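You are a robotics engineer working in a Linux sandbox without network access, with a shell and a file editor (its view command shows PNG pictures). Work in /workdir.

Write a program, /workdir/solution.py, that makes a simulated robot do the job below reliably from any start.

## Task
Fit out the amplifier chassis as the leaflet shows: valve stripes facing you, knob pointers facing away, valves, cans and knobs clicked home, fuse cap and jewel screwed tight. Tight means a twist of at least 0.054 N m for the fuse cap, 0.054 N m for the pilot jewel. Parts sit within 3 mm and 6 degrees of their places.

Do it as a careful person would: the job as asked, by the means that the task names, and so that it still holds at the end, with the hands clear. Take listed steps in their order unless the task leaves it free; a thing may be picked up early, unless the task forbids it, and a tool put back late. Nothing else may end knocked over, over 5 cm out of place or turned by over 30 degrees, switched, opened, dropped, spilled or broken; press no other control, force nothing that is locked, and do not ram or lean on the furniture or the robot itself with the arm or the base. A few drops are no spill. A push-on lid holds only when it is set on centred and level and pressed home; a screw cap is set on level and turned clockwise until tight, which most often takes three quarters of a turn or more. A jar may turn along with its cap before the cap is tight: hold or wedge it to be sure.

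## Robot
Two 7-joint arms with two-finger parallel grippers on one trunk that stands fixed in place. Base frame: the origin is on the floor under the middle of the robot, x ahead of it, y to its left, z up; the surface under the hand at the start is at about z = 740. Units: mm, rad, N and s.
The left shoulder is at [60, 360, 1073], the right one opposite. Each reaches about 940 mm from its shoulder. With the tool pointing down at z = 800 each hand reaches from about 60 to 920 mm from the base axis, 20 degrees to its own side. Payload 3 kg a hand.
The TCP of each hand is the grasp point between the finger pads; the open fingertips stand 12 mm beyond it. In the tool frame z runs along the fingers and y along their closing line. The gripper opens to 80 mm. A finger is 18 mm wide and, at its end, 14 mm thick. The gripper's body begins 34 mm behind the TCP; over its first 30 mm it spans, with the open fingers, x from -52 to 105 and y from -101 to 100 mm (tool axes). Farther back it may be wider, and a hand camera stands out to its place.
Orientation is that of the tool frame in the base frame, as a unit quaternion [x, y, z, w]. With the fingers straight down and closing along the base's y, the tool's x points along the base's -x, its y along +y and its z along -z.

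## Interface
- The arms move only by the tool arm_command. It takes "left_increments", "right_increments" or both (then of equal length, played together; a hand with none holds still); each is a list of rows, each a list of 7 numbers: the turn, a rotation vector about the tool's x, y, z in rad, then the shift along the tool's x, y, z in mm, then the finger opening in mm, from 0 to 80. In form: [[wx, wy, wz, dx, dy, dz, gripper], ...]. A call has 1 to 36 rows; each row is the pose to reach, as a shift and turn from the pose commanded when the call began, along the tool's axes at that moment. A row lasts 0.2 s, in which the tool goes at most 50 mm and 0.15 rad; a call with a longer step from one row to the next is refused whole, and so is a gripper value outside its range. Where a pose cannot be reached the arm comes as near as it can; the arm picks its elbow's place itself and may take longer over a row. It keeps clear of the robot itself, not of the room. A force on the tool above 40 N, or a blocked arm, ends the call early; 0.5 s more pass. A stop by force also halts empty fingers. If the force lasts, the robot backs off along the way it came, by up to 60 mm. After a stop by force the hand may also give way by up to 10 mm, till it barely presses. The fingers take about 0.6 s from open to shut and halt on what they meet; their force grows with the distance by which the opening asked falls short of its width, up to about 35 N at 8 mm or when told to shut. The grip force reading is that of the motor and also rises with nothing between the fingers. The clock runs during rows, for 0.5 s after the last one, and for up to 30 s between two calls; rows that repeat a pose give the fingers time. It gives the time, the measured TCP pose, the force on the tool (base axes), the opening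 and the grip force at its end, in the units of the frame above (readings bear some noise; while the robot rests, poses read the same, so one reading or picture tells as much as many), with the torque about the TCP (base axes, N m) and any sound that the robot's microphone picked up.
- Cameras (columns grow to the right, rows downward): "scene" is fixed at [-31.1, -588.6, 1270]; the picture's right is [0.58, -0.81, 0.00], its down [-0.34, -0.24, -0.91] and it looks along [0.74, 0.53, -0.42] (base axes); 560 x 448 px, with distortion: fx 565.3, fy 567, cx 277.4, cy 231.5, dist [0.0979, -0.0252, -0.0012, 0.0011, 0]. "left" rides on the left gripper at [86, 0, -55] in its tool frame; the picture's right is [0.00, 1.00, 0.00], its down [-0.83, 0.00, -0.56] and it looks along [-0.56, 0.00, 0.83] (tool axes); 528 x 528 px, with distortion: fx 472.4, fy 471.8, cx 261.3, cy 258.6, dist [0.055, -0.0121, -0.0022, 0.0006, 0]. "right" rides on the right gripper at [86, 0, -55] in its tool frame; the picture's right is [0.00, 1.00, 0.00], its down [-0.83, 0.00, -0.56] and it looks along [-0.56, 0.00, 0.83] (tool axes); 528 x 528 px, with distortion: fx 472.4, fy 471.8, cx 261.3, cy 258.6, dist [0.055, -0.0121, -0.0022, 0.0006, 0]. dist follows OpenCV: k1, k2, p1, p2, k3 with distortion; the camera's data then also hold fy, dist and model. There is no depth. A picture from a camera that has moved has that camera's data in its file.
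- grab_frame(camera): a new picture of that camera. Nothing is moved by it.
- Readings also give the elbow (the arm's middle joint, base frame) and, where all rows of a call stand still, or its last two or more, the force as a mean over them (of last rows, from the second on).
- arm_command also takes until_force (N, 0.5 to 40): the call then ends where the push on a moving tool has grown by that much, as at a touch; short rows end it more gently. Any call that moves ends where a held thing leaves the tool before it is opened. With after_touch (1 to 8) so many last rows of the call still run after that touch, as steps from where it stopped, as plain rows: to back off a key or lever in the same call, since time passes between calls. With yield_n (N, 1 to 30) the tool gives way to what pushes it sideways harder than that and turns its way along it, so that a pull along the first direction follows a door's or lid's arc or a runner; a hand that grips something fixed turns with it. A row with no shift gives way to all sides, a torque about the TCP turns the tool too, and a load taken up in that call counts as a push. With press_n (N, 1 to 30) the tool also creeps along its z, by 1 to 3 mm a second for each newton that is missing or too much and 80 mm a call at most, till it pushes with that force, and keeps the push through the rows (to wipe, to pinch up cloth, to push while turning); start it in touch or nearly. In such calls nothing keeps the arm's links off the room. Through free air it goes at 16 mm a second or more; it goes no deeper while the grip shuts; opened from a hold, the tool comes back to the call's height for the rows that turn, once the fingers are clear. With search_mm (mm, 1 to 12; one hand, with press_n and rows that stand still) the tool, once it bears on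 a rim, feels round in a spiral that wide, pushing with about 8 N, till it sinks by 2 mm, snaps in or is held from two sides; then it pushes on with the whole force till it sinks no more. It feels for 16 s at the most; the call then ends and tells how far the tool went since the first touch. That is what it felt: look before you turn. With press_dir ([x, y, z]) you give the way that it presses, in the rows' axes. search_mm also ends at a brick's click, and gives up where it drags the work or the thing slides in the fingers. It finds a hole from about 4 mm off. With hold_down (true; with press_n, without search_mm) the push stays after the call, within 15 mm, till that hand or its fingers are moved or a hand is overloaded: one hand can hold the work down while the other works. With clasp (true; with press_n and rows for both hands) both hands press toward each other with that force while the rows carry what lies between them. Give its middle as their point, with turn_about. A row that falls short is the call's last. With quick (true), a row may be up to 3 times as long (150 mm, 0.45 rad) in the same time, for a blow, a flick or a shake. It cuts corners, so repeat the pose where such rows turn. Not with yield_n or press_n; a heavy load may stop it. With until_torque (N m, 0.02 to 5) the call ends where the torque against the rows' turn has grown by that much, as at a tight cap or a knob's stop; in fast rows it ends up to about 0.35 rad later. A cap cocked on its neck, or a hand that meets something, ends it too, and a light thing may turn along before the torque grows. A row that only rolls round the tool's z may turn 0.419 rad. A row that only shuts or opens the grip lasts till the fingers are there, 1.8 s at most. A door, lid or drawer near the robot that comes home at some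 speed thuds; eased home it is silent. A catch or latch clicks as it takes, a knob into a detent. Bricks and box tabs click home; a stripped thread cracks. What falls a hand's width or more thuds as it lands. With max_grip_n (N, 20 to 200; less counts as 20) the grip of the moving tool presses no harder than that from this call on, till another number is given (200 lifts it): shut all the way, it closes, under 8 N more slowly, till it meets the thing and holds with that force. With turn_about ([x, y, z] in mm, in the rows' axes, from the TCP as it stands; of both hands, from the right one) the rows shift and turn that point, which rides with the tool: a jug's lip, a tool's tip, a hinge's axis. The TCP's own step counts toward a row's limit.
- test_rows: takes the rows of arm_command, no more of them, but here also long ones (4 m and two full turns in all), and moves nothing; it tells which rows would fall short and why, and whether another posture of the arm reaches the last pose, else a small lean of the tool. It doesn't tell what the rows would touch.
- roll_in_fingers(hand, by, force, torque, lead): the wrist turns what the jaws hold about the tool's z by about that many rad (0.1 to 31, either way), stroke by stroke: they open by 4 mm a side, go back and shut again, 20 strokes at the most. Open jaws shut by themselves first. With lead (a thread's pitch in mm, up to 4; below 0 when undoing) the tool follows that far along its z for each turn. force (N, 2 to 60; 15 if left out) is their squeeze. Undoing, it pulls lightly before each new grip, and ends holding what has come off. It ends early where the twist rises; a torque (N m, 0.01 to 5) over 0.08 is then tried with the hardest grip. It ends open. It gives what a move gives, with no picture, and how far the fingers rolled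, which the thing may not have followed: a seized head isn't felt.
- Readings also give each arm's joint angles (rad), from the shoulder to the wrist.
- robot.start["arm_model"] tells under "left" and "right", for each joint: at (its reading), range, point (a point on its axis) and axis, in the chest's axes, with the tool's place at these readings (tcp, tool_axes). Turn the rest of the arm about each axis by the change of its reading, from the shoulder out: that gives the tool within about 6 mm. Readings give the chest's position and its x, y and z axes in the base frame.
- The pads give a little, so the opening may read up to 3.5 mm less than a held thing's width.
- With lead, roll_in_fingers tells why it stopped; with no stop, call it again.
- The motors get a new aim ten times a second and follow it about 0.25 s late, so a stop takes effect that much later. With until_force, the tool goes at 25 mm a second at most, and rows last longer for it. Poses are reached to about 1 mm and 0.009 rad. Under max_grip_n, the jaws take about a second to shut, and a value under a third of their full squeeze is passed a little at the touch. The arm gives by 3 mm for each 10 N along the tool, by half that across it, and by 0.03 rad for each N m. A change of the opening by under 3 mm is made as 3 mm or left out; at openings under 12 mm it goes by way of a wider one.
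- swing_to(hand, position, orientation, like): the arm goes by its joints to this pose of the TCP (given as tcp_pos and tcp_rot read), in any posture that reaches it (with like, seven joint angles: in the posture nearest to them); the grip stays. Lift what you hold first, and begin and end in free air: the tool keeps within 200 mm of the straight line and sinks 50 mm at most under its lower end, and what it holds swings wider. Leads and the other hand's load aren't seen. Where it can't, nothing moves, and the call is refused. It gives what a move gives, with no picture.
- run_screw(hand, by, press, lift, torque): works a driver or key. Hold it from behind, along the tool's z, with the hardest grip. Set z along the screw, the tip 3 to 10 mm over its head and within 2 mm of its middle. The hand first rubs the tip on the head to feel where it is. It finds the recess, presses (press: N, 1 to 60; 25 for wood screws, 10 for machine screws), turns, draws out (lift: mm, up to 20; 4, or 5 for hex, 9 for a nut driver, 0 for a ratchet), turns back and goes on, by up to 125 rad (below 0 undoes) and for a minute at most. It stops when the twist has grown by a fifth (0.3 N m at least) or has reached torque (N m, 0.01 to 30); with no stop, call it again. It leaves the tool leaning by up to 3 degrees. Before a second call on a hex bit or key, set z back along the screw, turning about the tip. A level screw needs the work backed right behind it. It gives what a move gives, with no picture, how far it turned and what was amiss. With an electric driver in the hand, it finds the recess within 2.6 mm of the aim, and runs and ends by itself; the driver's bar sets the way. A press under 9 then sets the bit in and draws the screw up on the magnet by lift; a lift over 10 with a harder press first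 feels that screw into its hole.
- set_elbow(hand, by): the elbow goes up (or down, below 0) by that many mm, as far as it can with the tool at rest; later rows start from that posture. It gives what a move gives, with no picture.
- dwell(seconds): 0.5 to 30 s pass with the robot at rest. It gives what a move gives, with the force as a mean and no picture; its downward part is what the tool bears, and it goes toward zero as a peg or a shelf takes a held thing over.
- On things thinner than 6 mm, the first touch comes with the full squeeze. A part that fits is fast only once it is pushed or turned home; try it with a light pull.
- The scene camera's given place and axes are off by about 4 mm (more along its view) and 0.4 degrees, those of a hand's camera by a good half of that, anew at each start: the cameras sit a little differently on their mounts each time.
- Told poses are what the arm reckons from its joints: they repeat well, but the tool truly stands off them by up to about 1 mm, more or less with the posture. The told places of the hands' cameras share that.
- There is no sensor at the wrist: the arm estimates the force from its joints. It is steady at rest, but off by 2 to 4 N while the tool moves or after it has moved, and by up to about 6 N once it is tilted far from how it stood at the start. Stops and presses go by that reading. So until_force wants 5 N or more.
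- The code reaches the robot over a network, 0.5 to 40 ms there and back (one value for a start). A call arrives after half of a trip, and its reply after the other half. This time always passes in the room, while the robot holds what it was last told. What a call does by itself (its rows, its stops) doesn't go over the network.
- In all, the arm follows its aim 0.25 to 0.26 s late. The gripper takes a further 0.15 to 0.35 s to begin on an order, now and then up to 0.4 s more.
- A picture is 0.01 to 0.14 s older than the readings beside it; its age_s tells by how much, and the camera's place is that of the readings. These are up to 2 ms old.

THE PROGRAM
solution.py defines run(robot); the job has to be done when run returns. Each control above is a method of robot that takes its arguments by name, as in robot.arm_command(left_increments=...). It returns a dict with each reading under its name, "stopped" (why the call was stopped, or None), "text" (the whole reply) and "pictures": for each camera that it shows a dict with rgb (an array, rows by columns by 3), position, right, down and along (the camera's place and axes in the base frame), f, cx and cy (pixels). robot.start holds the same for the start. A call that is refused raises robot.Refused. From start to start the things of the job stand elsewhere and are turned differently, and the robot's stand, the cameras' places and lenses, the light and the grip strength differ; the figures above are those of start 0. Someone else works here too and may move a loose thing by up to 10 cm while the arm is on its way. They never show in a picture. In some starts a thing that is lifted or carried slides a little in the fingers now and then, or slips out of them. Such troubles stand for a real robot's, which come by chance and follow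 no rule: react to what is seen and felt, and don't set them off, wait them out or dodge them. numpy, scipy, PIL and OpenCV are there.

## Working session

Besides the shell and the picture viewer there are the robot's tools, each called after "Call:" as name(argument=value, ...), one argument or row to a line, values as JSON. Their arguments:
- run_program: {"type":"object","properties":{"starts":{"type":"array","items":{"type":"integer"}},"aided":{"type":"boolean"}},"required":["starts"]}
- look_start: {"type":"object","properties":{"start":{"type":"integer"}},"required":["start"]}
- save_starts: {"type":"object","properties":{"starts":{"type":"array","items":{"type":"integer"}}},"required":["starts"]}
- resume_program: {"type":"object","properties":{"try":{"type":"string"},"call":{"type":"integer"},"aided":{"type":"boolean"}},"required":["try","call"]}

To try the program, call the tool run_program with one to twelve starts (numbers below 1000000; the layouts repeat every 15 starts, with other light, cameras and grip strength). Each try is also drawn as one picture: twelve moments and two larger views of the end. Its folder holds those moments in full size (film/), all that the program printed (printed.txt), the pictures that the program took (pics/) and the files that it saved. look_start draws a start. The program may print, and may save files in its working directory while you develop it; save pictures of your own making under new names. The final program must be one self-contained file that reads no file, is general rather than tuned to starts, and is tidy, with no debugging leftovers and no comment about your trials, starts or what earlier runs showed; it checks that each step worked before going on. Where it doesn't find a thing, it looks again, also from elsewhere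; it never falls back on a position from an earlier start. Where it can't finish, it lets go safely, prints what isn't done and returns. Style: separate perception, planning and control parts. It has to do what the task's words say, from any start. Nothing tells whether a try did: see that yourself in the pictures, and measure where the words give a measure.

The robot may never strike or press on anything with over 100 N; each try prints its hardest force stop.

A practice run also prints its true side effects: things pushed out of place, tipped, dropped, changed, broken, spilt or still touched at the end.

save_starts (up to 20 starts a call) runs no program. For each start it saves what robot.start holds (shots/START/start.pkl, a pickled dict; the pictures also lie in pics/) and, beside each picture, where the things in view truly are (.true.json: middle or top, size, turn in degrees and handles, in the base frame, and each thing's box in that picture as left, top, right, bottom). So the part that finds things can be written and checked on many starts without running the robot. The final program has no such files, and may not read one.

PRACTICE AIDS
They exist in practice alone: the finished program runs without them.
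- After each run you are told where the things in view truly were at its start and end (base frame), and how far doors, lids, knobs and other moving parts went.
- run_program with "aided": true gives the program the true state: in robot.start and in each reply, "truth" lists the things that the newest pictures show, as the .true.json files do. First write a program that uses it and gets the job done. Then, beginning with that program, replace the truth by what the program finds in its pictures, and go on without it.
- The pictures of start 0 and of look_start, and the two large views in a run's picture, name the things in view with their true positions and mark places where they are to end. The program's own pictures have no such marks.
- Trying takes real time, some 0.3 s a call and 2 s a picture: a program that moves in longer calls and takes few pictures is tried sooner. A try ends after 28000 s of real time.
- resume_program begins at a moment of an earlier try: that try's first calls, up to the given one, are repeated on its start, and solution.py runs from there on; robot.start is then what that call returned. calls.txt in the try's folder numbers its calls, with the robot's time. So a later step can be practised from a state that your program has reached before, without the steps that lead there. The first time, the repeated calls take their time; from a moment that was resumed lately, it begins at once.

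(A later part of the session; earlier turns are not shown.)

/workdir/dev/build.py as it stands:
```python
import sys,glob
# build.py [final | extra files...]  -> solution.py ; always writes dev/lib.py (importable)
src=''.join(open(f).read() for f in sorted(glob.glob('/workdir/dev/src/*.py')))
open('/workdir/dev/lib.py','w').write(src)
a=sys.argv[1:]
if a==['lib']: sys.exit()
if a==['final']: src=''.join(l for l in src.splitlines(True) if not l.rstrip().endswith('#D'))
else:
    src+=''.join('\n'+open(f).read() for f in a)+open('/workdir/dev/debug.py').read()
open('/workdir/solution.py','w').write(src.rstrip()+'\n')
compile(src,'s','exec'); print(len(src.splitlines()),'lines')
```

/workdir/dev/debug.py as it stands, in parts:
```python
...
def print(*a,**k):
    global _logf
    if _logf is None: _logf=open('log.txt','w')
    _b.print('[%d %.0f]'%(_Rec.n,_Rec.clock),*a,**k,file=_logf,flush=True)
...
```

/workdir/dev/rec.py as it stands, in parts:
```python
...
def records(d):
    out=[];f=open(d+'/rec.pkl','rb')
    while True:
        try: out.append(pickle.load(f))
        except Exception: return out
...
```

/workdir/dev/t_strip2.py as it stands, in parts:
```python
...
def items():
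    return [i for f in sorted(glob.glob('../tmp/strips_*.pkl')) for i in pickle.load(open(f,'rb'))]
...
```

```bash
cd /workdir/dev; cat src/34_find.py src/36_marks.py
```

```text
# =============================================================================
# Perception: finding loose parts
# =============================================================================

# Middles and spreads of tones, measured from the tone of the mat.
COLOURS = {
    "mat": ((-0.1, 0.0, 0.0), (0.6, 0.045, 0.05)),
    "wood": ((0.25, 0.38, 0.19), (0.45, 0.05, 0.06)),
    "floor": ((-0.7, 0.39, 0.05), (0.6, 0.055, 0.1)),
    "grey": ((0.1, 0.215, -0.09), (0.9, 0.05, 0.09)),
    "orange": ((0.2, 0.53, 0.68), (0.4, 0.07, 0.17)),
    "red": ((-0.2, 1.3, 0.03), (0.5, 0.3, 0.17)),
}


def measure_mat_tone(views):
    """The tone that one camera gives to the mat."""
    points = np.stack(grid(np.arange(-165, 150, 6), np.arange(-375, 376, 6), [MAT_LEVEL]), -1)
    tones = np.concatenate([lookup(view.tones, view.project(points[view.shows(points, CHASSIS)])) for view in views])
    green = tones[tones[:, 1] < np.percentile(tones[:, 1], 20) + 0.08]
    return np.median(green, 0)


class Colours:
    """How strongly each pixel of a view speaks for (1) or against (-1) each colour of a part."""

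    def __init__(self, view):
        self.view = view
        tones = view.tones - view.mat_tone.astype(np.float32)
        on_mat = length(tones[..., 1:]) < 0.05
        if on_mat.mean() > 0.03:
            tones[..., 0] -= np.clip(np.percentile(tones[on_mat, 0], 60), -0.4, 0.4)
        likely = {name: np.exp(-0.5 * np.sum(((tones - np.float32(middle)) / np.float32(spread)) ** 2, 2))
                  for name, (middle, spread) in COLOURS.items()}
        self.mat, self.wood = likely["mat"], likely["wood"] + likely["floor"]
        self.open = cv2.copyMakeBorder((~view.covered_by(view.hands, 4))[2:-2, 2:-2].astype(np.float32), 2, 2, 2, 2, cv2.BORDER_CONSTANT)
        plain = view.covered_by([LEAFLET, *STANDS, *view.fixed], 2)
        self.known = plain | (self.open == 0)
        found = {name: likely[name] / (likely[name] + self.mat + self.wood + 0.02) for name in ("grey", "orange", "red")}
        found["dark"] = found["grey"] * np.clip((0.3 - tones[..., 0]) / 0.3, 0, 1)
        found["bright"] = found["grey"] * np.clip((tones[..., 0] - 0.0) / 0.35, 0, 1)
        pixel_area = (length(view.eye - MAT_LEVEL * Z - view.eye * [1, 1, 0]) / axis(view.pose)[2] / view.focal[0]) ** 2
        for name in ("orange", "red"):
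            labels = ndimage.label(blur(found[name], 2.0) > 0.4)[0]
            found[name][(np.bincount(labels.ravel())[labels] * pixel_area > 1800) & (labels > 0)] = 0
        self.evidence = {}
        for name, share in found.items():
            evidence = blur(2 * share - 1, 1.2)
            self.evidence[name] = self.open * np.where(plain & (name not in ("orange", "red")), np.minimum(evidence, 0), evidence)

    def explain(self, solids):
        """Pixels of a part that has been recognised speak for no other."""
        covered = self.view.covered_by(solids, 1)
        self.known |= self.view.covered_by(solids, 4)
        for evidence in self.evidence.values():
            evidence[covered] = np.minimum(evidence[covered], -0.2)


def silhouette(kind, poses, eye):
    """Patches of points on and just round a part, for a stack of poses: (colour, points, weights)."""
    along, sight = axis(poses), unit(eye - apply(poses, kind.middle))
    side = unit(np.cross(along, sight) + 1e-6)
    front = np.cross(side, along)
    cosine, sine = np.sum(along * sight, 1)[:, None], np.sum(front * sight, 1)[:, None]
    facing, margin = np.where(cosine > 0, 1.0, -1.0), 2.5
    sky = 0.5 * np.arctan2(side[:, 2:], front[:, 2:] + 0.1)    # shiny flanks that face down mirror the ground

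    def points(heights, across, forward):
        heights, across, forward = np.broadcast_arrays(heights, across, forward + 0 * sine)
        return (origin(poses)[:, None] + heights[..., None] * along[:, None] + across[..., None] * side[:, None]
                + forward[..., None] * front[:, None])

    patches, arc = [], np.radians([-42, -14, 14, 42])
    for radius, low, high, colour, outer, weight in kind.paint:
        stations = np.linspace(low + 2, high - 2, int((high - low) / 14) + 2)
        area = 50 * outer * (0.3 + 0.7 * sine)
        heights, angles = grid(stations, arc)
        patches.append((colour, points(heights, radius * np.sin(angles + sky), radius * np.cos(angles + sky)), weight * area))
        heights, signs = grid(stations, [-1, 1])
        patches.append((colour, points(heights, signs * (outer + margin), 0.0), -0.45 * area))
    for sign, band in ((1, max(kind.paint, key=lambda b: b[2])), (-1, min(kind.paint, key=lambda b: b[1]))):
        radius, low, high, colour, outer, weight = band
        end, disc = (high if sign > 0 else low), circle(0.7 * radius, np.arange(30, 360, 60))
        patches.append((colour, points(end, disc[:, 0], disc[:, 1]), (60 if sign > 0 and kind is not CAN else 20) * outer * weight * np.maximum(sign * cosine, 0)))
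        beyond, reach = (kind.length if sign > 0 else 0) + sign * margin * sine, outer + margin * abs(cosine)
        rim = points(beyond, reach * np.sin(1.3 * arc), -sign * facing * reach * np.cos(1.3 * arc))
        patches.append((colour, rim, -14 * outer + 0 * sine))
    return patches


def colour_score(kind, poses, colours):
    """How well the colours of the views agree with each pose (-1 to 1), and how many views show it."""
    total, seen = np.zeros(len(poses)), np.zeros(len(poses))
    for colour in colours:
        view = colour.view
        near = np.all(abs(view.project(apply(poses, kind.middle)) - view.centre) < view.centre + 20, 1)
        if not near.any():
            continue
        agree = shown = whole = 0
        for name, points, weight in silhouette(kind, poses[near], view.eye):
            pixels, weight = view.project(points), weight[:, 0]
            agree = agree + weight * lookup(colour.evidence[name], pixels).mean(1)
            shown = shown + abs(weight) * lookup(colour.open, pixels).mean(1)
            whole = whole + abs(weight)
        clear = ~np.any([solid.blocks(view.eye, apply(poses[near], kind.middle) + 8 * Z) for solid in CHASSIS], 0)
        total[near] += clear * agree / whole
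        seen[near] += clear * shown / whole
    return total / (seen + 0.25), seen


def support_gaps(kind, poses):
    """How far each half of a part floats above (or sinks into) what it could lie on."""
    gaps = np.min([solid.distance(kind.lowest_line(poses)) for solid in SUPPORTS], 0)
    upper = kind.profile[:, 1] > kind.length / 2
    return np.stack([gaps[..., ~upper].min(-1), gaps[..., upper].min(-1)], -1)


def set_on_ground(kind, poses):
    points = kind.lowest_line(poses)
    return shift(z=(ground_level(points) - points[..., 2]).max(-1)) @ poses


def colour_peaks(kind, colours, most):
    """Places where the views show a patch of the colour of a part's first band."""
    radius, low, high, name = kind.paint[0][:4]
    found = []
    for colour in colours:
        under = shift(*(colour.view.eye + axis(colour.view.pose) * (MAT_LEVEL - colour.view.eye[2]) / axis(colour.view.pose)[2]))
        patch, _, points = colour.view.plan_view(colour.evidence[name], shift(z=radius) @ under, 260, 2.0)
        size = min(radius, high - low) / 2.0
        inner = blur(patch, 0.5 * size)
        merit = inner - 0.5 * blur(patch, 1.5 * size)
        crest = sum(merit == cv2.dilate(merit, np.ones(window)) for window in ((1, 5), (5, 1)))
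        peaks = (crest >= (1 if high - low > 30 or name == "dark" else 2)) & (inner > 0.0)
        peaks &= (points[..., 0] > TABLE_EDGE - 50) & (points[..., 0] < 300) & (abs(points[..., 1]) < 600)
        rays = points[peaks] - colour.view.eye
        level = ground_level(points[peaks]) + radius
        found += list(zip(merit[peaks], colour.view.eye + rays * ((level - colour.view.eye[2]) / rays[:, 2])[:, None]))
    left, places = np.reshape([place for _, place in sorted(found, key=lambda peak: -peak[0])], (-1, 3)), []
    while len(left) and len(places) < most:
        places.append(left[0])
        left = left[length(left - left[0]) > 9]
    return np.reshape(places, (-1, 3))


def first_guesses(kind, colours):
    """Poses of a part lying, leaning or standing at the peaks of its colour."""
    places = colour_peaks(kind, colours, 120 if kind in (POWER, CAN) else 40)
    small = kind.family == "small"
    headings, tilts = grid(np.arange(0, 360, 30 if small else 15), (90, 42) if small else (90, 77, 103))
    if kind.family != "valve":
        headings, tilts = np.r_[headings, 0], np.r_[tilts, 0]
    turned = turn(Z, headings) @ turn(Y, tilts) @ shift(z=-np.mean(kind.paint[0][1:3]))
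    poses = set_on_ground(kind, (shift(*places.T)[:, None] @ turned).reshape(-1, 4, 4))
    return poses


def holder_poses(kind):
    holders = {"valve": RINGS, "fuse": [FUSE_STAND]}.get(kind.family, [])
    return np.reshape([shift(x, y, MAT_LEVEL + (kind is not FUSE)) for x, y in holders], (-1, 4, 4))


def distinct(kind, poses, scores, most, apart):
    """Indices of the best poses whose ends lie some way apart."""
    ends, chosen = apply(poses, np.array([0 * Z, kind.length * Z])), []
    for i in np.argsort(-scores):
        if not chosen or length(ends[chosen] - ends[i]).max(1).min() > apart:
            chosen.append(i)
            if len(chosen) == most:
                break
    return chosen


def stands(poses):
    return axis(poses)[..., 2] > 0.995


def unsteadiness(kind, poses):
    """0 for a part that rests by itself, 1 if something unknown would have to prop it, more off the table."""
    propped = np.tanh(np.maximum(support_gaps(kind, poses).max(-1) - 1, 0) / 3) * ~stands(poses)
    return propped + np.clip((TABLE_EDGE - kind.length / 5 - apply(poses, kind.middle)[..., 0]) / 3, 0, 9)


def climb(kind, poses, colours):
    """Moves each pose, on the ground, to where the colours agree best with it."""
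    along, across, swing, tip = grid(*[(0, -1, 1)] * 4)
    lever = np.degrees(2 / max(kind.length, 1.5 * kind.width))
    for size in (5, 3.5, 2.5, 1.5, 1):
        centred = frame_along(Z, axis(poses), apply(poses, kind.middle))[:, None]
        lying = ~stands(poses)[:, None]
        moves = shift(size * along, size * across) @ turn(Z, size * lever * swing) @ turn(Y, size * lever * tip * lying)
        moved = set_on_ground(kind, centred @ moves @ inverse(centred) @ poses[:, None])
        scores = colour_score(kind, moved.reshape(-1, 4, 4), colours)[0].reshape(len(poses), -1)
        scores -= 0.12 * unsteadiness(kind, moved)
        poses = moved[np.arange(len(poses)), scores.argmax(1)]
    return poses, scores.max(1)


def resting(kind, pose):
    """A prior: the part stays near a pose, and most likely touches what it lies on."""
    if stands(pose):
        return near_to(pose, kind, np.array([6.0, 6.0, 0.1]), 1.5 if kind.family == "valve" else 0.1)
    loose = near_to(pose, kind, np.array([6.0, 6.0, 4.0]), 12.0)
    return lambda poses: np.c_[loose(poses), 5 * np.tanh(support_gaps(kind, poses) / 2.5)]


def upended(kind, pose):
    return pose @ shift(z=kind.length) @ FLIP


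@dataclass(eq=False)
class Sighting:
    kind: Kind
    pose: np.ndarray
    colour: float
    edges: float
    seen: float

    @property
    def score(self):
        usual = stands(self.pose) == (self.kind is not CAN)
        return 0.5 * self.colour + self.edges + 0.05 * usual - 0.06 * unsteadiness(self.kind, self.pose)


def best_views(views, point, most):
    views = [view for view in views if view.shows(point[None])[0]]
    return sorted(views, key=lambda view: length(view.eye - point))[:most]


def settle(kind, pose, colours):
    """Fits a part's edges, starting from a pose, and rates the result."""
    views = best_views([colour.view for colour in colours], apply(pose, kind.middle) + 8 * Z, 3)
    shifts = np.linspace(-1, 1, 15) * np.clip(kind.length / 9, 4, 8)
    swings = [0] if stands(pose) else np.linspace(-1, 1, 9) * np.clip(600 / kind.length, 7, 20)
    about = frame_along(Z, axis(pose), apply(pose, kind.middle))
    pose = search_edges(kind, pose, views, about, (shifts, shifts, [0], [0], [0], swings))
    pose, edges = fit_edges(kind, pose, views, resting(kind, pose))
    colour, seen = colour_score(kind, pose[None], colours)
    return Sighting(kind, pose, colour[0], edges, seen[0])


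def sight_kind(kind, colours, expected, count):
    """Candidates for the parts of one kind, starting also from the poses where some are expected."""
    poses = [] if kind is FUSE else first_guesses(kind, colours)
    if len(poses):
        scores = colour_score(kind, poses, colours)[0] - 0.08 * unsteadiness(kind, poses)
        poses = poses[distinct(kind, poses, scores, 6 * count + 8, 12)]
        poses, scores = climb(kind, poses, colours)
        poses = [poses[i] for i in distinct(kind, poses, scores, 3 * count + 3, 8) if scores[i] > 0.12]
    poses = [*poses, *expected]
    if kind in (POWER, CAN):
        poses = [*poses, *[upended(kind, pose) for pose in poses]]
    if kind.family == "small":
        poses = [*poses, *[set_on_ground(kind, shift(*apply(pose, kind.middle))) for pose in poses if not stands(pose)]]
    held = holder_poses(kind)
    held = held[colour_score(kind, held, colours)[0] > -0.1] if len(held) else held
    return [settle(kind, pose, colours) for pose in [*poses, *held]]


def overlap(a, b):
    """How deep two parts would reach into each other."""
    spine = apply(a.pose, np.linspace(0.15, 0.85, 7)[:, None] * Z * a.kind.length)
    return a.kind.width / 2 - min(solid.at(b.pose).distance(spine).min() for solid in b.kind.body)


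def find_parts(colours, counts, expected, thorough):
    """The best sightings that do not share their room, no more of each kind than there are.

    Large and plain ones are taken first.  A faint one counts where a part was expected, or in a thorough search."""
    def credible(sighting, floor):
        middle = apply(sighting.pose, sighting.kind.middle)
        awaited = any(part.kind is sighting.kind and length(part.middle - middle) < 15 for part in expected)
        return sighting.score > floor and (thorough or awaited or sighting.score > 0.66)

    chosen = []
    for kinds, floor in (([RECTIFIER, PREAMP, POWER, CAN], 0.52), ([JEWEL, KNOB, CAP], 0.52), (KINDS, 0.33)):
        wanted = counts if thorough or floor > 0.5 else {kind: sum(part.kind is kind for part in expected) for kind in kinds}
        missing = {kind: wanted[kind] - sum(c.kind is kind for c in chosen) for kind in kinds}
        sightings = [sighting for kind, count in missing.items() if count > 0
                     for sighting in sight_kind(kind, colours, [p.pose for p in expected if p.kind is kind], count)]
        ALL.extend(sightings)  #D
        for sighting in sorted(sightings, key=lambda s: -s.score):
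            if (credible(sighting, floor) and missing[sighting.kind] > 0
                    and all(max(overlap(sighting, c), overlap(c, sighting)) < 11 for c in chosen)):
                chosen.append(sighting)
                missing[sighting.kind] -= 1
                for colour in colours:
                    colour.explain([solid.at(sighting.pose) for solid in sighting.kind.body])
    return chosen
ALL=[]  #D


# =============================================================================
# Perception: stripes, pointers and what else lies on the table
# =============================================================================

AZIMUTHS = np.arange(360.0)
STRIPE_RADIUS = 16.2


def bump_middle(profile, peak, half_width):
    """The middle of the bump that a profile over AZIMUTHS has round an index."""
    near = np.arange(-half_width, half_width + 1)
    bump = profile[(peak + near) % len(profile)]
    bump = np.maximum(bump - (bump.max() + max(bump[0], bump[-1])) / 2, 0) + 1e-9
    return peak + (near @ bump) / bump.sum()


def find_stripe(pose, view):
    """The azimuth of a valve's stripe (or None), how squarely it is seen, and which azimuths were examined.

    The stripe is told from a glint by its two sharp edges."""
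    heights = np.linspace(BASE_BOTTOM + 3.5, BASE_TOP - 3.5, 9)
    points = apply(pose, (circle(STRIPE_RADIUS, AZIMUTHS) + heights[:, None, None] * Z).reshape(-1, 3)).reshape(9, -1, 3)
    sight = unit(apply(inverse(pose), view.eye) - circle(STRIPE_RADIUS, AZIMUTHS) - Z * heights[4])
    across = np.hypot(sight[:, 0], sight[:, 1])
    facing = np.sum(sight * circle(1, AZIMUTHS), 1) / across * (across > 0.25)
    shown = view.shows(points) & (facing > 0.15)
    examined = ndimage.minimum_filter1d((shown.sum(0) >= 4).astype(int), 25, mode="wrap") * (facing > 0.4) > 0
    white = np.log(lookup(view.rgb[..., 2], view.project(points)) + 12)
    shown = ndimage.minimum_filter1d(shown.astype(int), 5, axis=1, mode="wrap")
    rise = np.sum((np.roll(white, -2, 1) - np.roll(white, 2, 1)) * shown, 0) / np.maximum(shown.sum(0), 1)
    sharp = rise - (np.roll(rise, 4) + np.roll(rise, -4)) / 2
    opens, shuts = (ndimage.maximum_filter1d(np.minimum(sign * rise, sign * sharp), 3, mode="wrap") for sign in (1, -1))
    merit = np.minimum(np.roll(opens, 6), np.roll(shuts, -6)) * examined
    peak = int(round(bump_middle(merit, merit.argmax(), 5))) % len(AZIMUTHS)
    LOG.append((merit.max(), peak, facing[peak]))  #D
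    if merit.max() < 0.24:
        return None, 0.0, examined
    return wrap((bump_middle(rise, peak - 6, 5) + bump_middle(-rise, peak + 6, 5)) / 2), facing[peak], examined


def find_pointer(pose, view):
    """The azimuth of a knob's pointer (or None), how squarely it is seen, and which azimuths were examined."""
    radii = np.linspace(3.5, 9.0, 8)
    points = apply(pose, (circle(1, AZIMUTHS) * radii[:, None, None] + Z * KNOB.length).reshape(-1, 3)).reshape(8, -1, 3)
    facing = axis(pose) @ unit(view.eye - points[0, 0])
    shown = view.shows(points) & (facing > 0.3)
    examined = shown.sum(0) >= 4
    if not examined.any():
        return None, 0.0, examined
    grey = lookup(view.grey, view.project(points))
    dark = np.sum((np.median(grey[shown]) - grey) * shown, 0) / np.maximum(shown.sum(0), 1) * examined
    merit = dark - np.maximum(np.roll(dark, 20), np.roll(dark, -20))
    LOG.append((merit.max(), merit.argmax(), facing))  #D
    if merit.max() < 0.2:
        return None, 0.0, examined
    return wrap(bump_middle(dark, merit.argmax(), 20)), facing, examined
LOG=[]  #D


PLAN_STEP, PLAN_CORNER, PLAN_SHAPE = 2.0, np.array([TABLE_EDGE, -640.0]), (270, 640)


class Footprint:
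    """An obstacle given by its outline on the plan of the table, and one height for all of it."""

    def __init__(self, mask, top):
        self.field = (depth_inside(~mask) - depth_inside(mask)).astype(np.float32)
        self.top, self.pose, self.half = top, shift(z=top), np.array([1e3, 1e3, 0])

    def distance(self, points):
        beside = lookup(self.field, ((points[..., :2] - PLAN_CORNER) / PLAN_STEP)[..., ::-1]) - PLAN_STEP / 2
        above = points[..., 2] - self.top
        return np.hypot(np.maximum(beside, 0), np.maximum(above, 0)) + np.minimum(np.maximum(beside, above), 0)


def depth_inside(mask):
    return PLAN_STEP * cv2.distanceTransform(mask.astype(np.uint8), cv2.DIST_L2, cv2.DIST_MASK_PRECISE)


class Clutter:
    """Whatever hides the table or the mat and is not a known part; the wider a thing, the taller it is taken to be."""

    HEIGHTS = ((2.5, 9), (5.5, 15), (12, 19), (24, 55))     # half a width, and the height that goes with it

    def __init__(self):
        cells = np.stack(grid(*map(np.arange, PLAN_SHAPE), [0]), -1).reshape(*PLAN_SHAPE, 3) * PLAN_STEP + [*PLAN_CORNER, 0]
        self.levels = ground_level(cells)
        self.points = cells + (self.levels[..., None] + 7) * Z
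        self.by_mat = MAT.distance(self.points) < 20
        self.in_light = (CHASSIS[0].distance(self.points) > 24) & (self.points[..., 0] > TABLE_EDGE + 20)
        self.taken, self.footprints = np.zeros(PLAN_SHAPE, bool), []

    def update(self, colours, parts):
        """Renews the places that the views show: each is taken unless one of the steepest views sees the ground there."""
        steep, bare = [], []
        for colour in colours:
            pixels = colour.view.project(self.points)
            steep.append(lookup((~colour.known).astype(np.float32), pixels) * unit(colour.view.eye - self.points)[..., 2])
            wood, mat = (lookup(blur(like / (like + 0.03), 1.0), pixels) for like in (colour.wood, colour.mat))
            bare.append(wood + mat * self.by_mat > 0.5)
        steepest = np.max(steep, 0)
        taken = ~np.any(np.array(bare) & (steep > steepest - 0.15), 0) & self.in_light
        self.taken = np.where(steepest > 0.7, taken, self.taken)
        for part in parts:
            self.taken[self.taken] = np.min([solid.distance(self.points[self.taken] + 4 * Z) for solid in part.solids()], 0) > 0
        labels = ndimage.label(ndimage.binary_fill_holes(ndimage.binary_closing(self.taken)))[0]
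        depth = depth_inside((labels > 0) & (np.bincount(labels.ravel())[labels] > 40))
        cores = [((depth > radius) & (self.levels == level), radius, level + height)
                 for level in (TABLE_LEVEL, MAT_LEVEL) for radius, height in self.HEIGHTS]
        self.footprints = [Footprint(depth_inside(~core) <= radius, top) for core, radius, top in cores if core.any()]
```

```bash
cd /workdir/dev; cat t_plan.py | head -60; cat rundet.sh; ls; ls tmp | head -80
```

```text
from ds import *
import sys,time,types
def world(st):
    d=pickle.load(open(f'/workdir/tmp/set{st}.pkl','rb')); r=types.SimpleNamespace(start=records(f'/workdir/runs/008_start{st}')[0][2])
    arms=[Arm(r,s) for s in ('left','right')]
    for a in arms: a.reckon_from(d[a.side]['C'])
    sc=Scene(); sc.loose=[Part(KN[n],p) for n,p,*_ in pickle.load(open(f'../tmp/det{st}.pkl','rb'))]; sc.clutter=pickle.load(open(f'../tmp/clut{st}.pkl','rb'))
    return arms,sc
def desc(g):
    a=axis(g); pitch=angle_between(a,-Z); return 's%.0f p%.0f'%(apply(g,Z*3)[2],pitch*np.sign(-g[2,0]+1e-6))
if __name__=='__main__':
  for st in map(int,sys.argv[1:]):
    arms,sc=world(st); C,V,T=dataset(st); out=[]; t0=time.time()
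    for p in sc.loose: p.read_mark([v for v in V if v.shows(p.middle[None])[0]]) if p.kind in MARKED else 0
    for seat in SEATS:
        R=Routes(arms,seat,sc.around(seat)); parts=[p for p in sc.loose if p.kind is seat.kind]
        us=''.join(s[0].upper() for s,u in R.usable.items() if u.any())
        if not parts: out.append('none:'+seat.kind.name); sc.fitted[seat]=Part(seat.kind,seat.pose); continue
        picks=[plan_pick(arms,p,sc.obstacles(p),R.effort) for p in parts]
        b=min([p for p in picks if p],key=lambda p:p.cost,default=None)
        if b is None: p=parts[0]; out.append('**%s %s NO(%d)**'%(seat.kind.name[:7],p.middle[:2].round(),len(clear_grasps(p,sc.obstacles(p))[0])))
        else:
            p=b.part; e=R.effort(b.arm,[a for a in arms if a is not b.arm][0],p,b.grasp)
            out.append('%s[%s] %s%s e%.1f c%.1f'%(seat.kind.name.split()[-1][:1]+seat.kind.name[:2],us,b.arm.side[0],(' '+str(p.middle[:2].astype(int))+desc(b.grasp)+' o%d'%(b.opening-p.kind.width)) if b.cost-1.2*e>3.5 else '',e,b.cost-1.2*e))
        sc.loose.remove(p); sc.fitted[seat]=Part(seat.kind,seat.pose)
    print(st,'%.0fs'%(time.time()-t0),' | '.join(out),flush=True)
python3 build.py lib; export OMP_NUM_THREADS=1; python3 t_det.py 0 1 2 3 4 5 > ../tmp/a.txt & python3 t_det.py 6 7 8 9 10 11 > ../tmp/b.txt; wait; cat ../tmp/a.txt ../tmp/b.txt
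base0.py
build.py
calls.py
debug.py
ds.py
ed.py
exp1.py
exp2.py
exp3.py
layouts.py
lib.py
mkset.py
mont.py
names.py
rec.py
rundet.sh
rv.py
src
state.py
t_cal.py
t_cal2.py
t_cal3.py
t_cal4.py
t_cal5.py
t_clut.py
t_clut2.py
t_col.py
t_dbg.py
t_det.py
t_ev.py
t_geo.py
t_hand.py
t_hand2.py
t_hand3.py
t_jw.py
t_label.py
t_model.py
t_model2.py
t_mos.py
t_plan.py
t_press.py
t_ref.py
t_sect.py
t_show.py
t_strip.py
t_strip2.py
t_strip3.py
t_touch.py
t_tp.py
t_unwrap.py
t_why.py
vis.py
wire.py
```

```bash
cd /workdir/dev
cat build.py ds.py rec.py | head -120; python3 - <<'EOF'
import sys; sys.path.insert(0,'/workdir/dev')
from ds import *
r=records('/workdir/runs/011_start0')
s=r[0][2]; print({k:(v if k not in('arm_model','truth','text') else '...') for k,v in s.items()})
EOF
```

```text
import sys,glob
# build.py [final | extra files...]  -> solution.py ; always writes dev/lib.py (importable)
src=''.join(open(f).read() for f in sorted(glob.glob('/workdir/dev/src/*.py')))
open('/workdir/dev/lib.py','w').write(src)
a=sys.argv[1:]
if a==['lib']: sys.exit()
if a==['final']: src=''.join(l for l in src.splitlines(True) if not l.rstrip().endswith('#D'))
else:
    src+=''.join('\n'+open(f).read() for f in a)+open('/workdir/dev/debug.py').read()
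open('/workdir/solution.py','w').write(src.rstrip()+'\n')
compile(src,'s','exec'); print(len(src.splitlines()),'lines')
from lib import *; from rec import *
def dataset(st):
    d=pickle.load(open(f'/workdir/tmp/set{st}.pkl','rb')); C=np.eye(4); V=[]
    for t in d['truth']: t['c']=apply(inverse(d['left']['C']),np.array(t['centre']))
    for side in ('right','left'):
        fix=C@inverse(d[side]['C'])
        for s in d[side]['shots']:
            T=fix@s['tool']
            v=View(s['pic'],T,d[side]['mount'],[f.at(T) for f in fingers(80)],CHASSIS); v.side=side; v.close=origin(T)[2]<150; v.file=s['file']
            V.append(v)
    return C,V,d['truth']
def ortho(v,C,x0,x1,y0,y1,z,step=1,img=None):
    xs=np.arange(x1,x0,-step);ys=np.arange(y1,y0,-step)
    P=apply(C,np.stack(grid(xs,ys,[z]),-1)).reshape(len(xs),len(ys),3)
    return lookup(v.rgb if img is None else img,v.project(P)),v.shows(P),P
def mosaic(V,C,z=-37,step=1,box=(-260,260,-480,560)):
    best=None
    for v in V:
        im,ok,P=ortho(v,C,*box,z,step); d=np.where(ok,length(P[...,:2]-v.eye[:2]),1e4)
        if best is None: best=np.full(d.shape,1e3); out=np.zeros_like(im)
        m=d<best; out[m]=im[m]; best[m]=d[m]
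    return out
KN={k.name:k for k in KINDS}
def overlay(v,kind,pose,size=200,half=None,col=(0,255,0)):
    c=v.project(apply(pose,kind.middle)); h=(half or kind.length/2+12)*v.focal[0]/length(apply(pose,kind.middle)-v.eye); sc=size/2/h
    M=np.array([[sc,0,size/2-sc*c[0]],[0,sc,size/2-sc*c[1]]])
    im=cv2.warpAffine((255*(np.clip(np.float32(v.rgb),0,255)/255)**0.7).astype(np.uint8),M,(size,size),flags=cv2.INTER_CUBIC)
    P=apply(pose,contour(kind,apply(inverse(pose),v.eye))[0]); ok=v.shows(P)
    for u,o in zip(v.project(P)@M[:,:2].T+M[:,2],ok):
        if o and 0<=u[0]<size-1 and 0<=u[1]<size-1: im[int(u[1]+.5),int(u[0]+.5)]=col
    u=v.project(apply(pose,Z*kind.length))@M[:,:2].T+M[:,2]; cv2.circle(im,(int(u[0]),int(u[1])),3,(255,0,255),1)
    return im
def bestview(V,p): return min(V,key=lambda v:length(v.eye[:2]-p[:2])+1e3*(~v.shows(p+circle(25,np.arange(0,360,90)))).sum())
COUNTS={POWER:4,RECTIFIER:1,PREAMP:2,CAN:2,KNOB:4,CAP:1,JEWEL:1,FUSE:1}
def colours_of(V):
    for side in ('left','right'):
        vs=[v for v in V if v.side==side]
        if vs:
            t=measure_mat_tone(vs)
            for v in vs: v.mat_tone=t
    return [Colours(v) for v in V]
import pickle,glob,cv2,numpy as np,os,re
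np.set_printoptions(precision=2,suppress=True,linewidth=200)
def records(d):
    out=[];f=open(d+'/rec.pkl','rb')
    while True:
        try: out.append(pickle.load(f))
        except Exception: return out
def shots(d,load=True):
    """every grabbed picture: dict(pic, cam, reading, truth, file)"""
    files=[f for f in sorted(glob.glob(d+'/pics/*.png'),key=lambda f:int(os.path.basename(f).split('_')[0])) if not os.path.basename(f).startswith('000_')]
    out=[];last=None;n=0
    for name,kw,r in records(d):
        if 'refused' in r: continue
        if name!='start': n+=1
        if name=='grab_frame':
            c=kw['camera']; f=files[len(out)]; assert c in f,(f,c)
            p=dict(r['pictures'][c])
            if load: p['rgb']=cv2.imread(f)[:,:,::-1].copy()
            out.append(dict(pic=p,cam=c,reading=last,truth=r.get('truth'),file=f,n=n))
        elif 'clock' in r: last=r
    return out
def tcp(r,side):
    from scipy.spatial.transform import Rotation
    T=np.eye(4);T[:3,:3]=Rotation.from_quat(r[side+'_tcp_rot']).as_matrix();T[:3,3]=r[side+'_tcp_pos'];return T
def told(p):
    R=np.c_[p['right'],p['down'],p['along']];u,_,v=np.linalg.svd(R);T=np.eye(4);T[:3,:3]=u@v;T[:3,3]=p['position'];return T
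def save(f,rgb): cv2.imwrite(f,np.ascontiguousarray(np.clip(rgb,0,255).astype(np.uint8)[:,:,::-1]))
def tile(ims,cols):
    H=max(i.shape[0] for i in ims);W=max(i.shape[1] for i in ims)
    ims=[cv2.copyMakeBorder(np.clip(i,0,255).astype(np.uint8),0,H-i.shape[0],0,W-i.shape[1],0) for i in ims]
    while len(ims)%cols: ims.append(np.zeros_like(ims[0]))
    return np.vstack([np.hstack(ims[i:i+cols]) for i in range(0,len(ims),cols)])
{'stopped': None, 'text': '...', 'clock': 0.0, 'left_tcp_pos': [552.5, 269.2, 1122.2], 'left_tcp_rot': [0.0, 1.0, 0.0, 0.0], 'left_force': [0.0, 0.0, 0.0], 'left_wrist_torque': [0.0, 0.0, 0.0], 'left_opening': 80.2, 'left_finger_force': 0.0, 'left_joint angles': [0.082, -0.176, 0.094, 2.135, 0.017, 1.182, 0.169], 'left_elbow': [84.9, 350.0, 1398.1], 'right_tcp_pos': [544.9, -195.5, 1074.0], 'right_tcp_rot': [0.0, 1.0, 0.0, 0.0], 'right_force': [0.0, 0.0, 0.0], 'right_wrist_torque': [0.0, 0.0, 0.0], 'right_opening': 80.2, 'right_finger_force': 0.1, 'right_joint angles': [0.229, -0.108, 0.096, 2.187, 0.012, 1.063, 0.318], 'right_elbow': [105.0, -341.0, 1396.1], 'chest position': [0.0, -0.1, 1073.0], 'chest axes': [[1.0, 0.0004, 0.0], [-0.0004, 1.0, 0.0], [0.0, 0.0, 1.0]], 'truth': '...', 'arm_model': '...', 'pictures': {'scene': {'position': array([ -31.1, -588.6, 1270. ]), 'right': array([ 0.58, -0.81,  0.  ]), 'down': array([-0.34, -0.24, -0.91]), 'along': array([ 0.74,  0.53, -0.42]), 'f': 565.3, 'cx': 277.4, 'cy': 231.5, 'fy': 567.0, 'dist': array([ 0.1 , -0.03, -0.  ,  0.  ,  0.  ]), 'model': 'radial', 'age_s': 0.066}, 'right': {'position': array([ 458.9, -196.1, 1129.5]), 'right': array([ 0.,  1., -0.]), 'down': array([ 0.83, -0.  ,  0.56]), 'along': array([ 0.56, -0.  , -0.83]), 'f': 472.4, 'cx': 261.3, 'cy': 258.6, 'fy': 471.8, 'dist': array([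 0.06, -0.01, -0.  ,  0.  ,  0.  ]), 'model': 'radial', 'age_s': 0.036}, 'left': {'position': array([ 465.1,  269. , 1175.3]), 'right': array([ 0.,  1., -0.]), 'down': array([ 0.83, -0.  ,  0.56]), 'along': array([ 0.56, -0.  , -0.83]), 'f': 472.4, 'cx': 261.3, 'cy': 258.6, 'fy': 471.8, 'dist': array([ 0.06, -0.01, -0.  ,  0.  ,  0.  ]), 'model': 'radial', 'age_s': 0.034}}}
```

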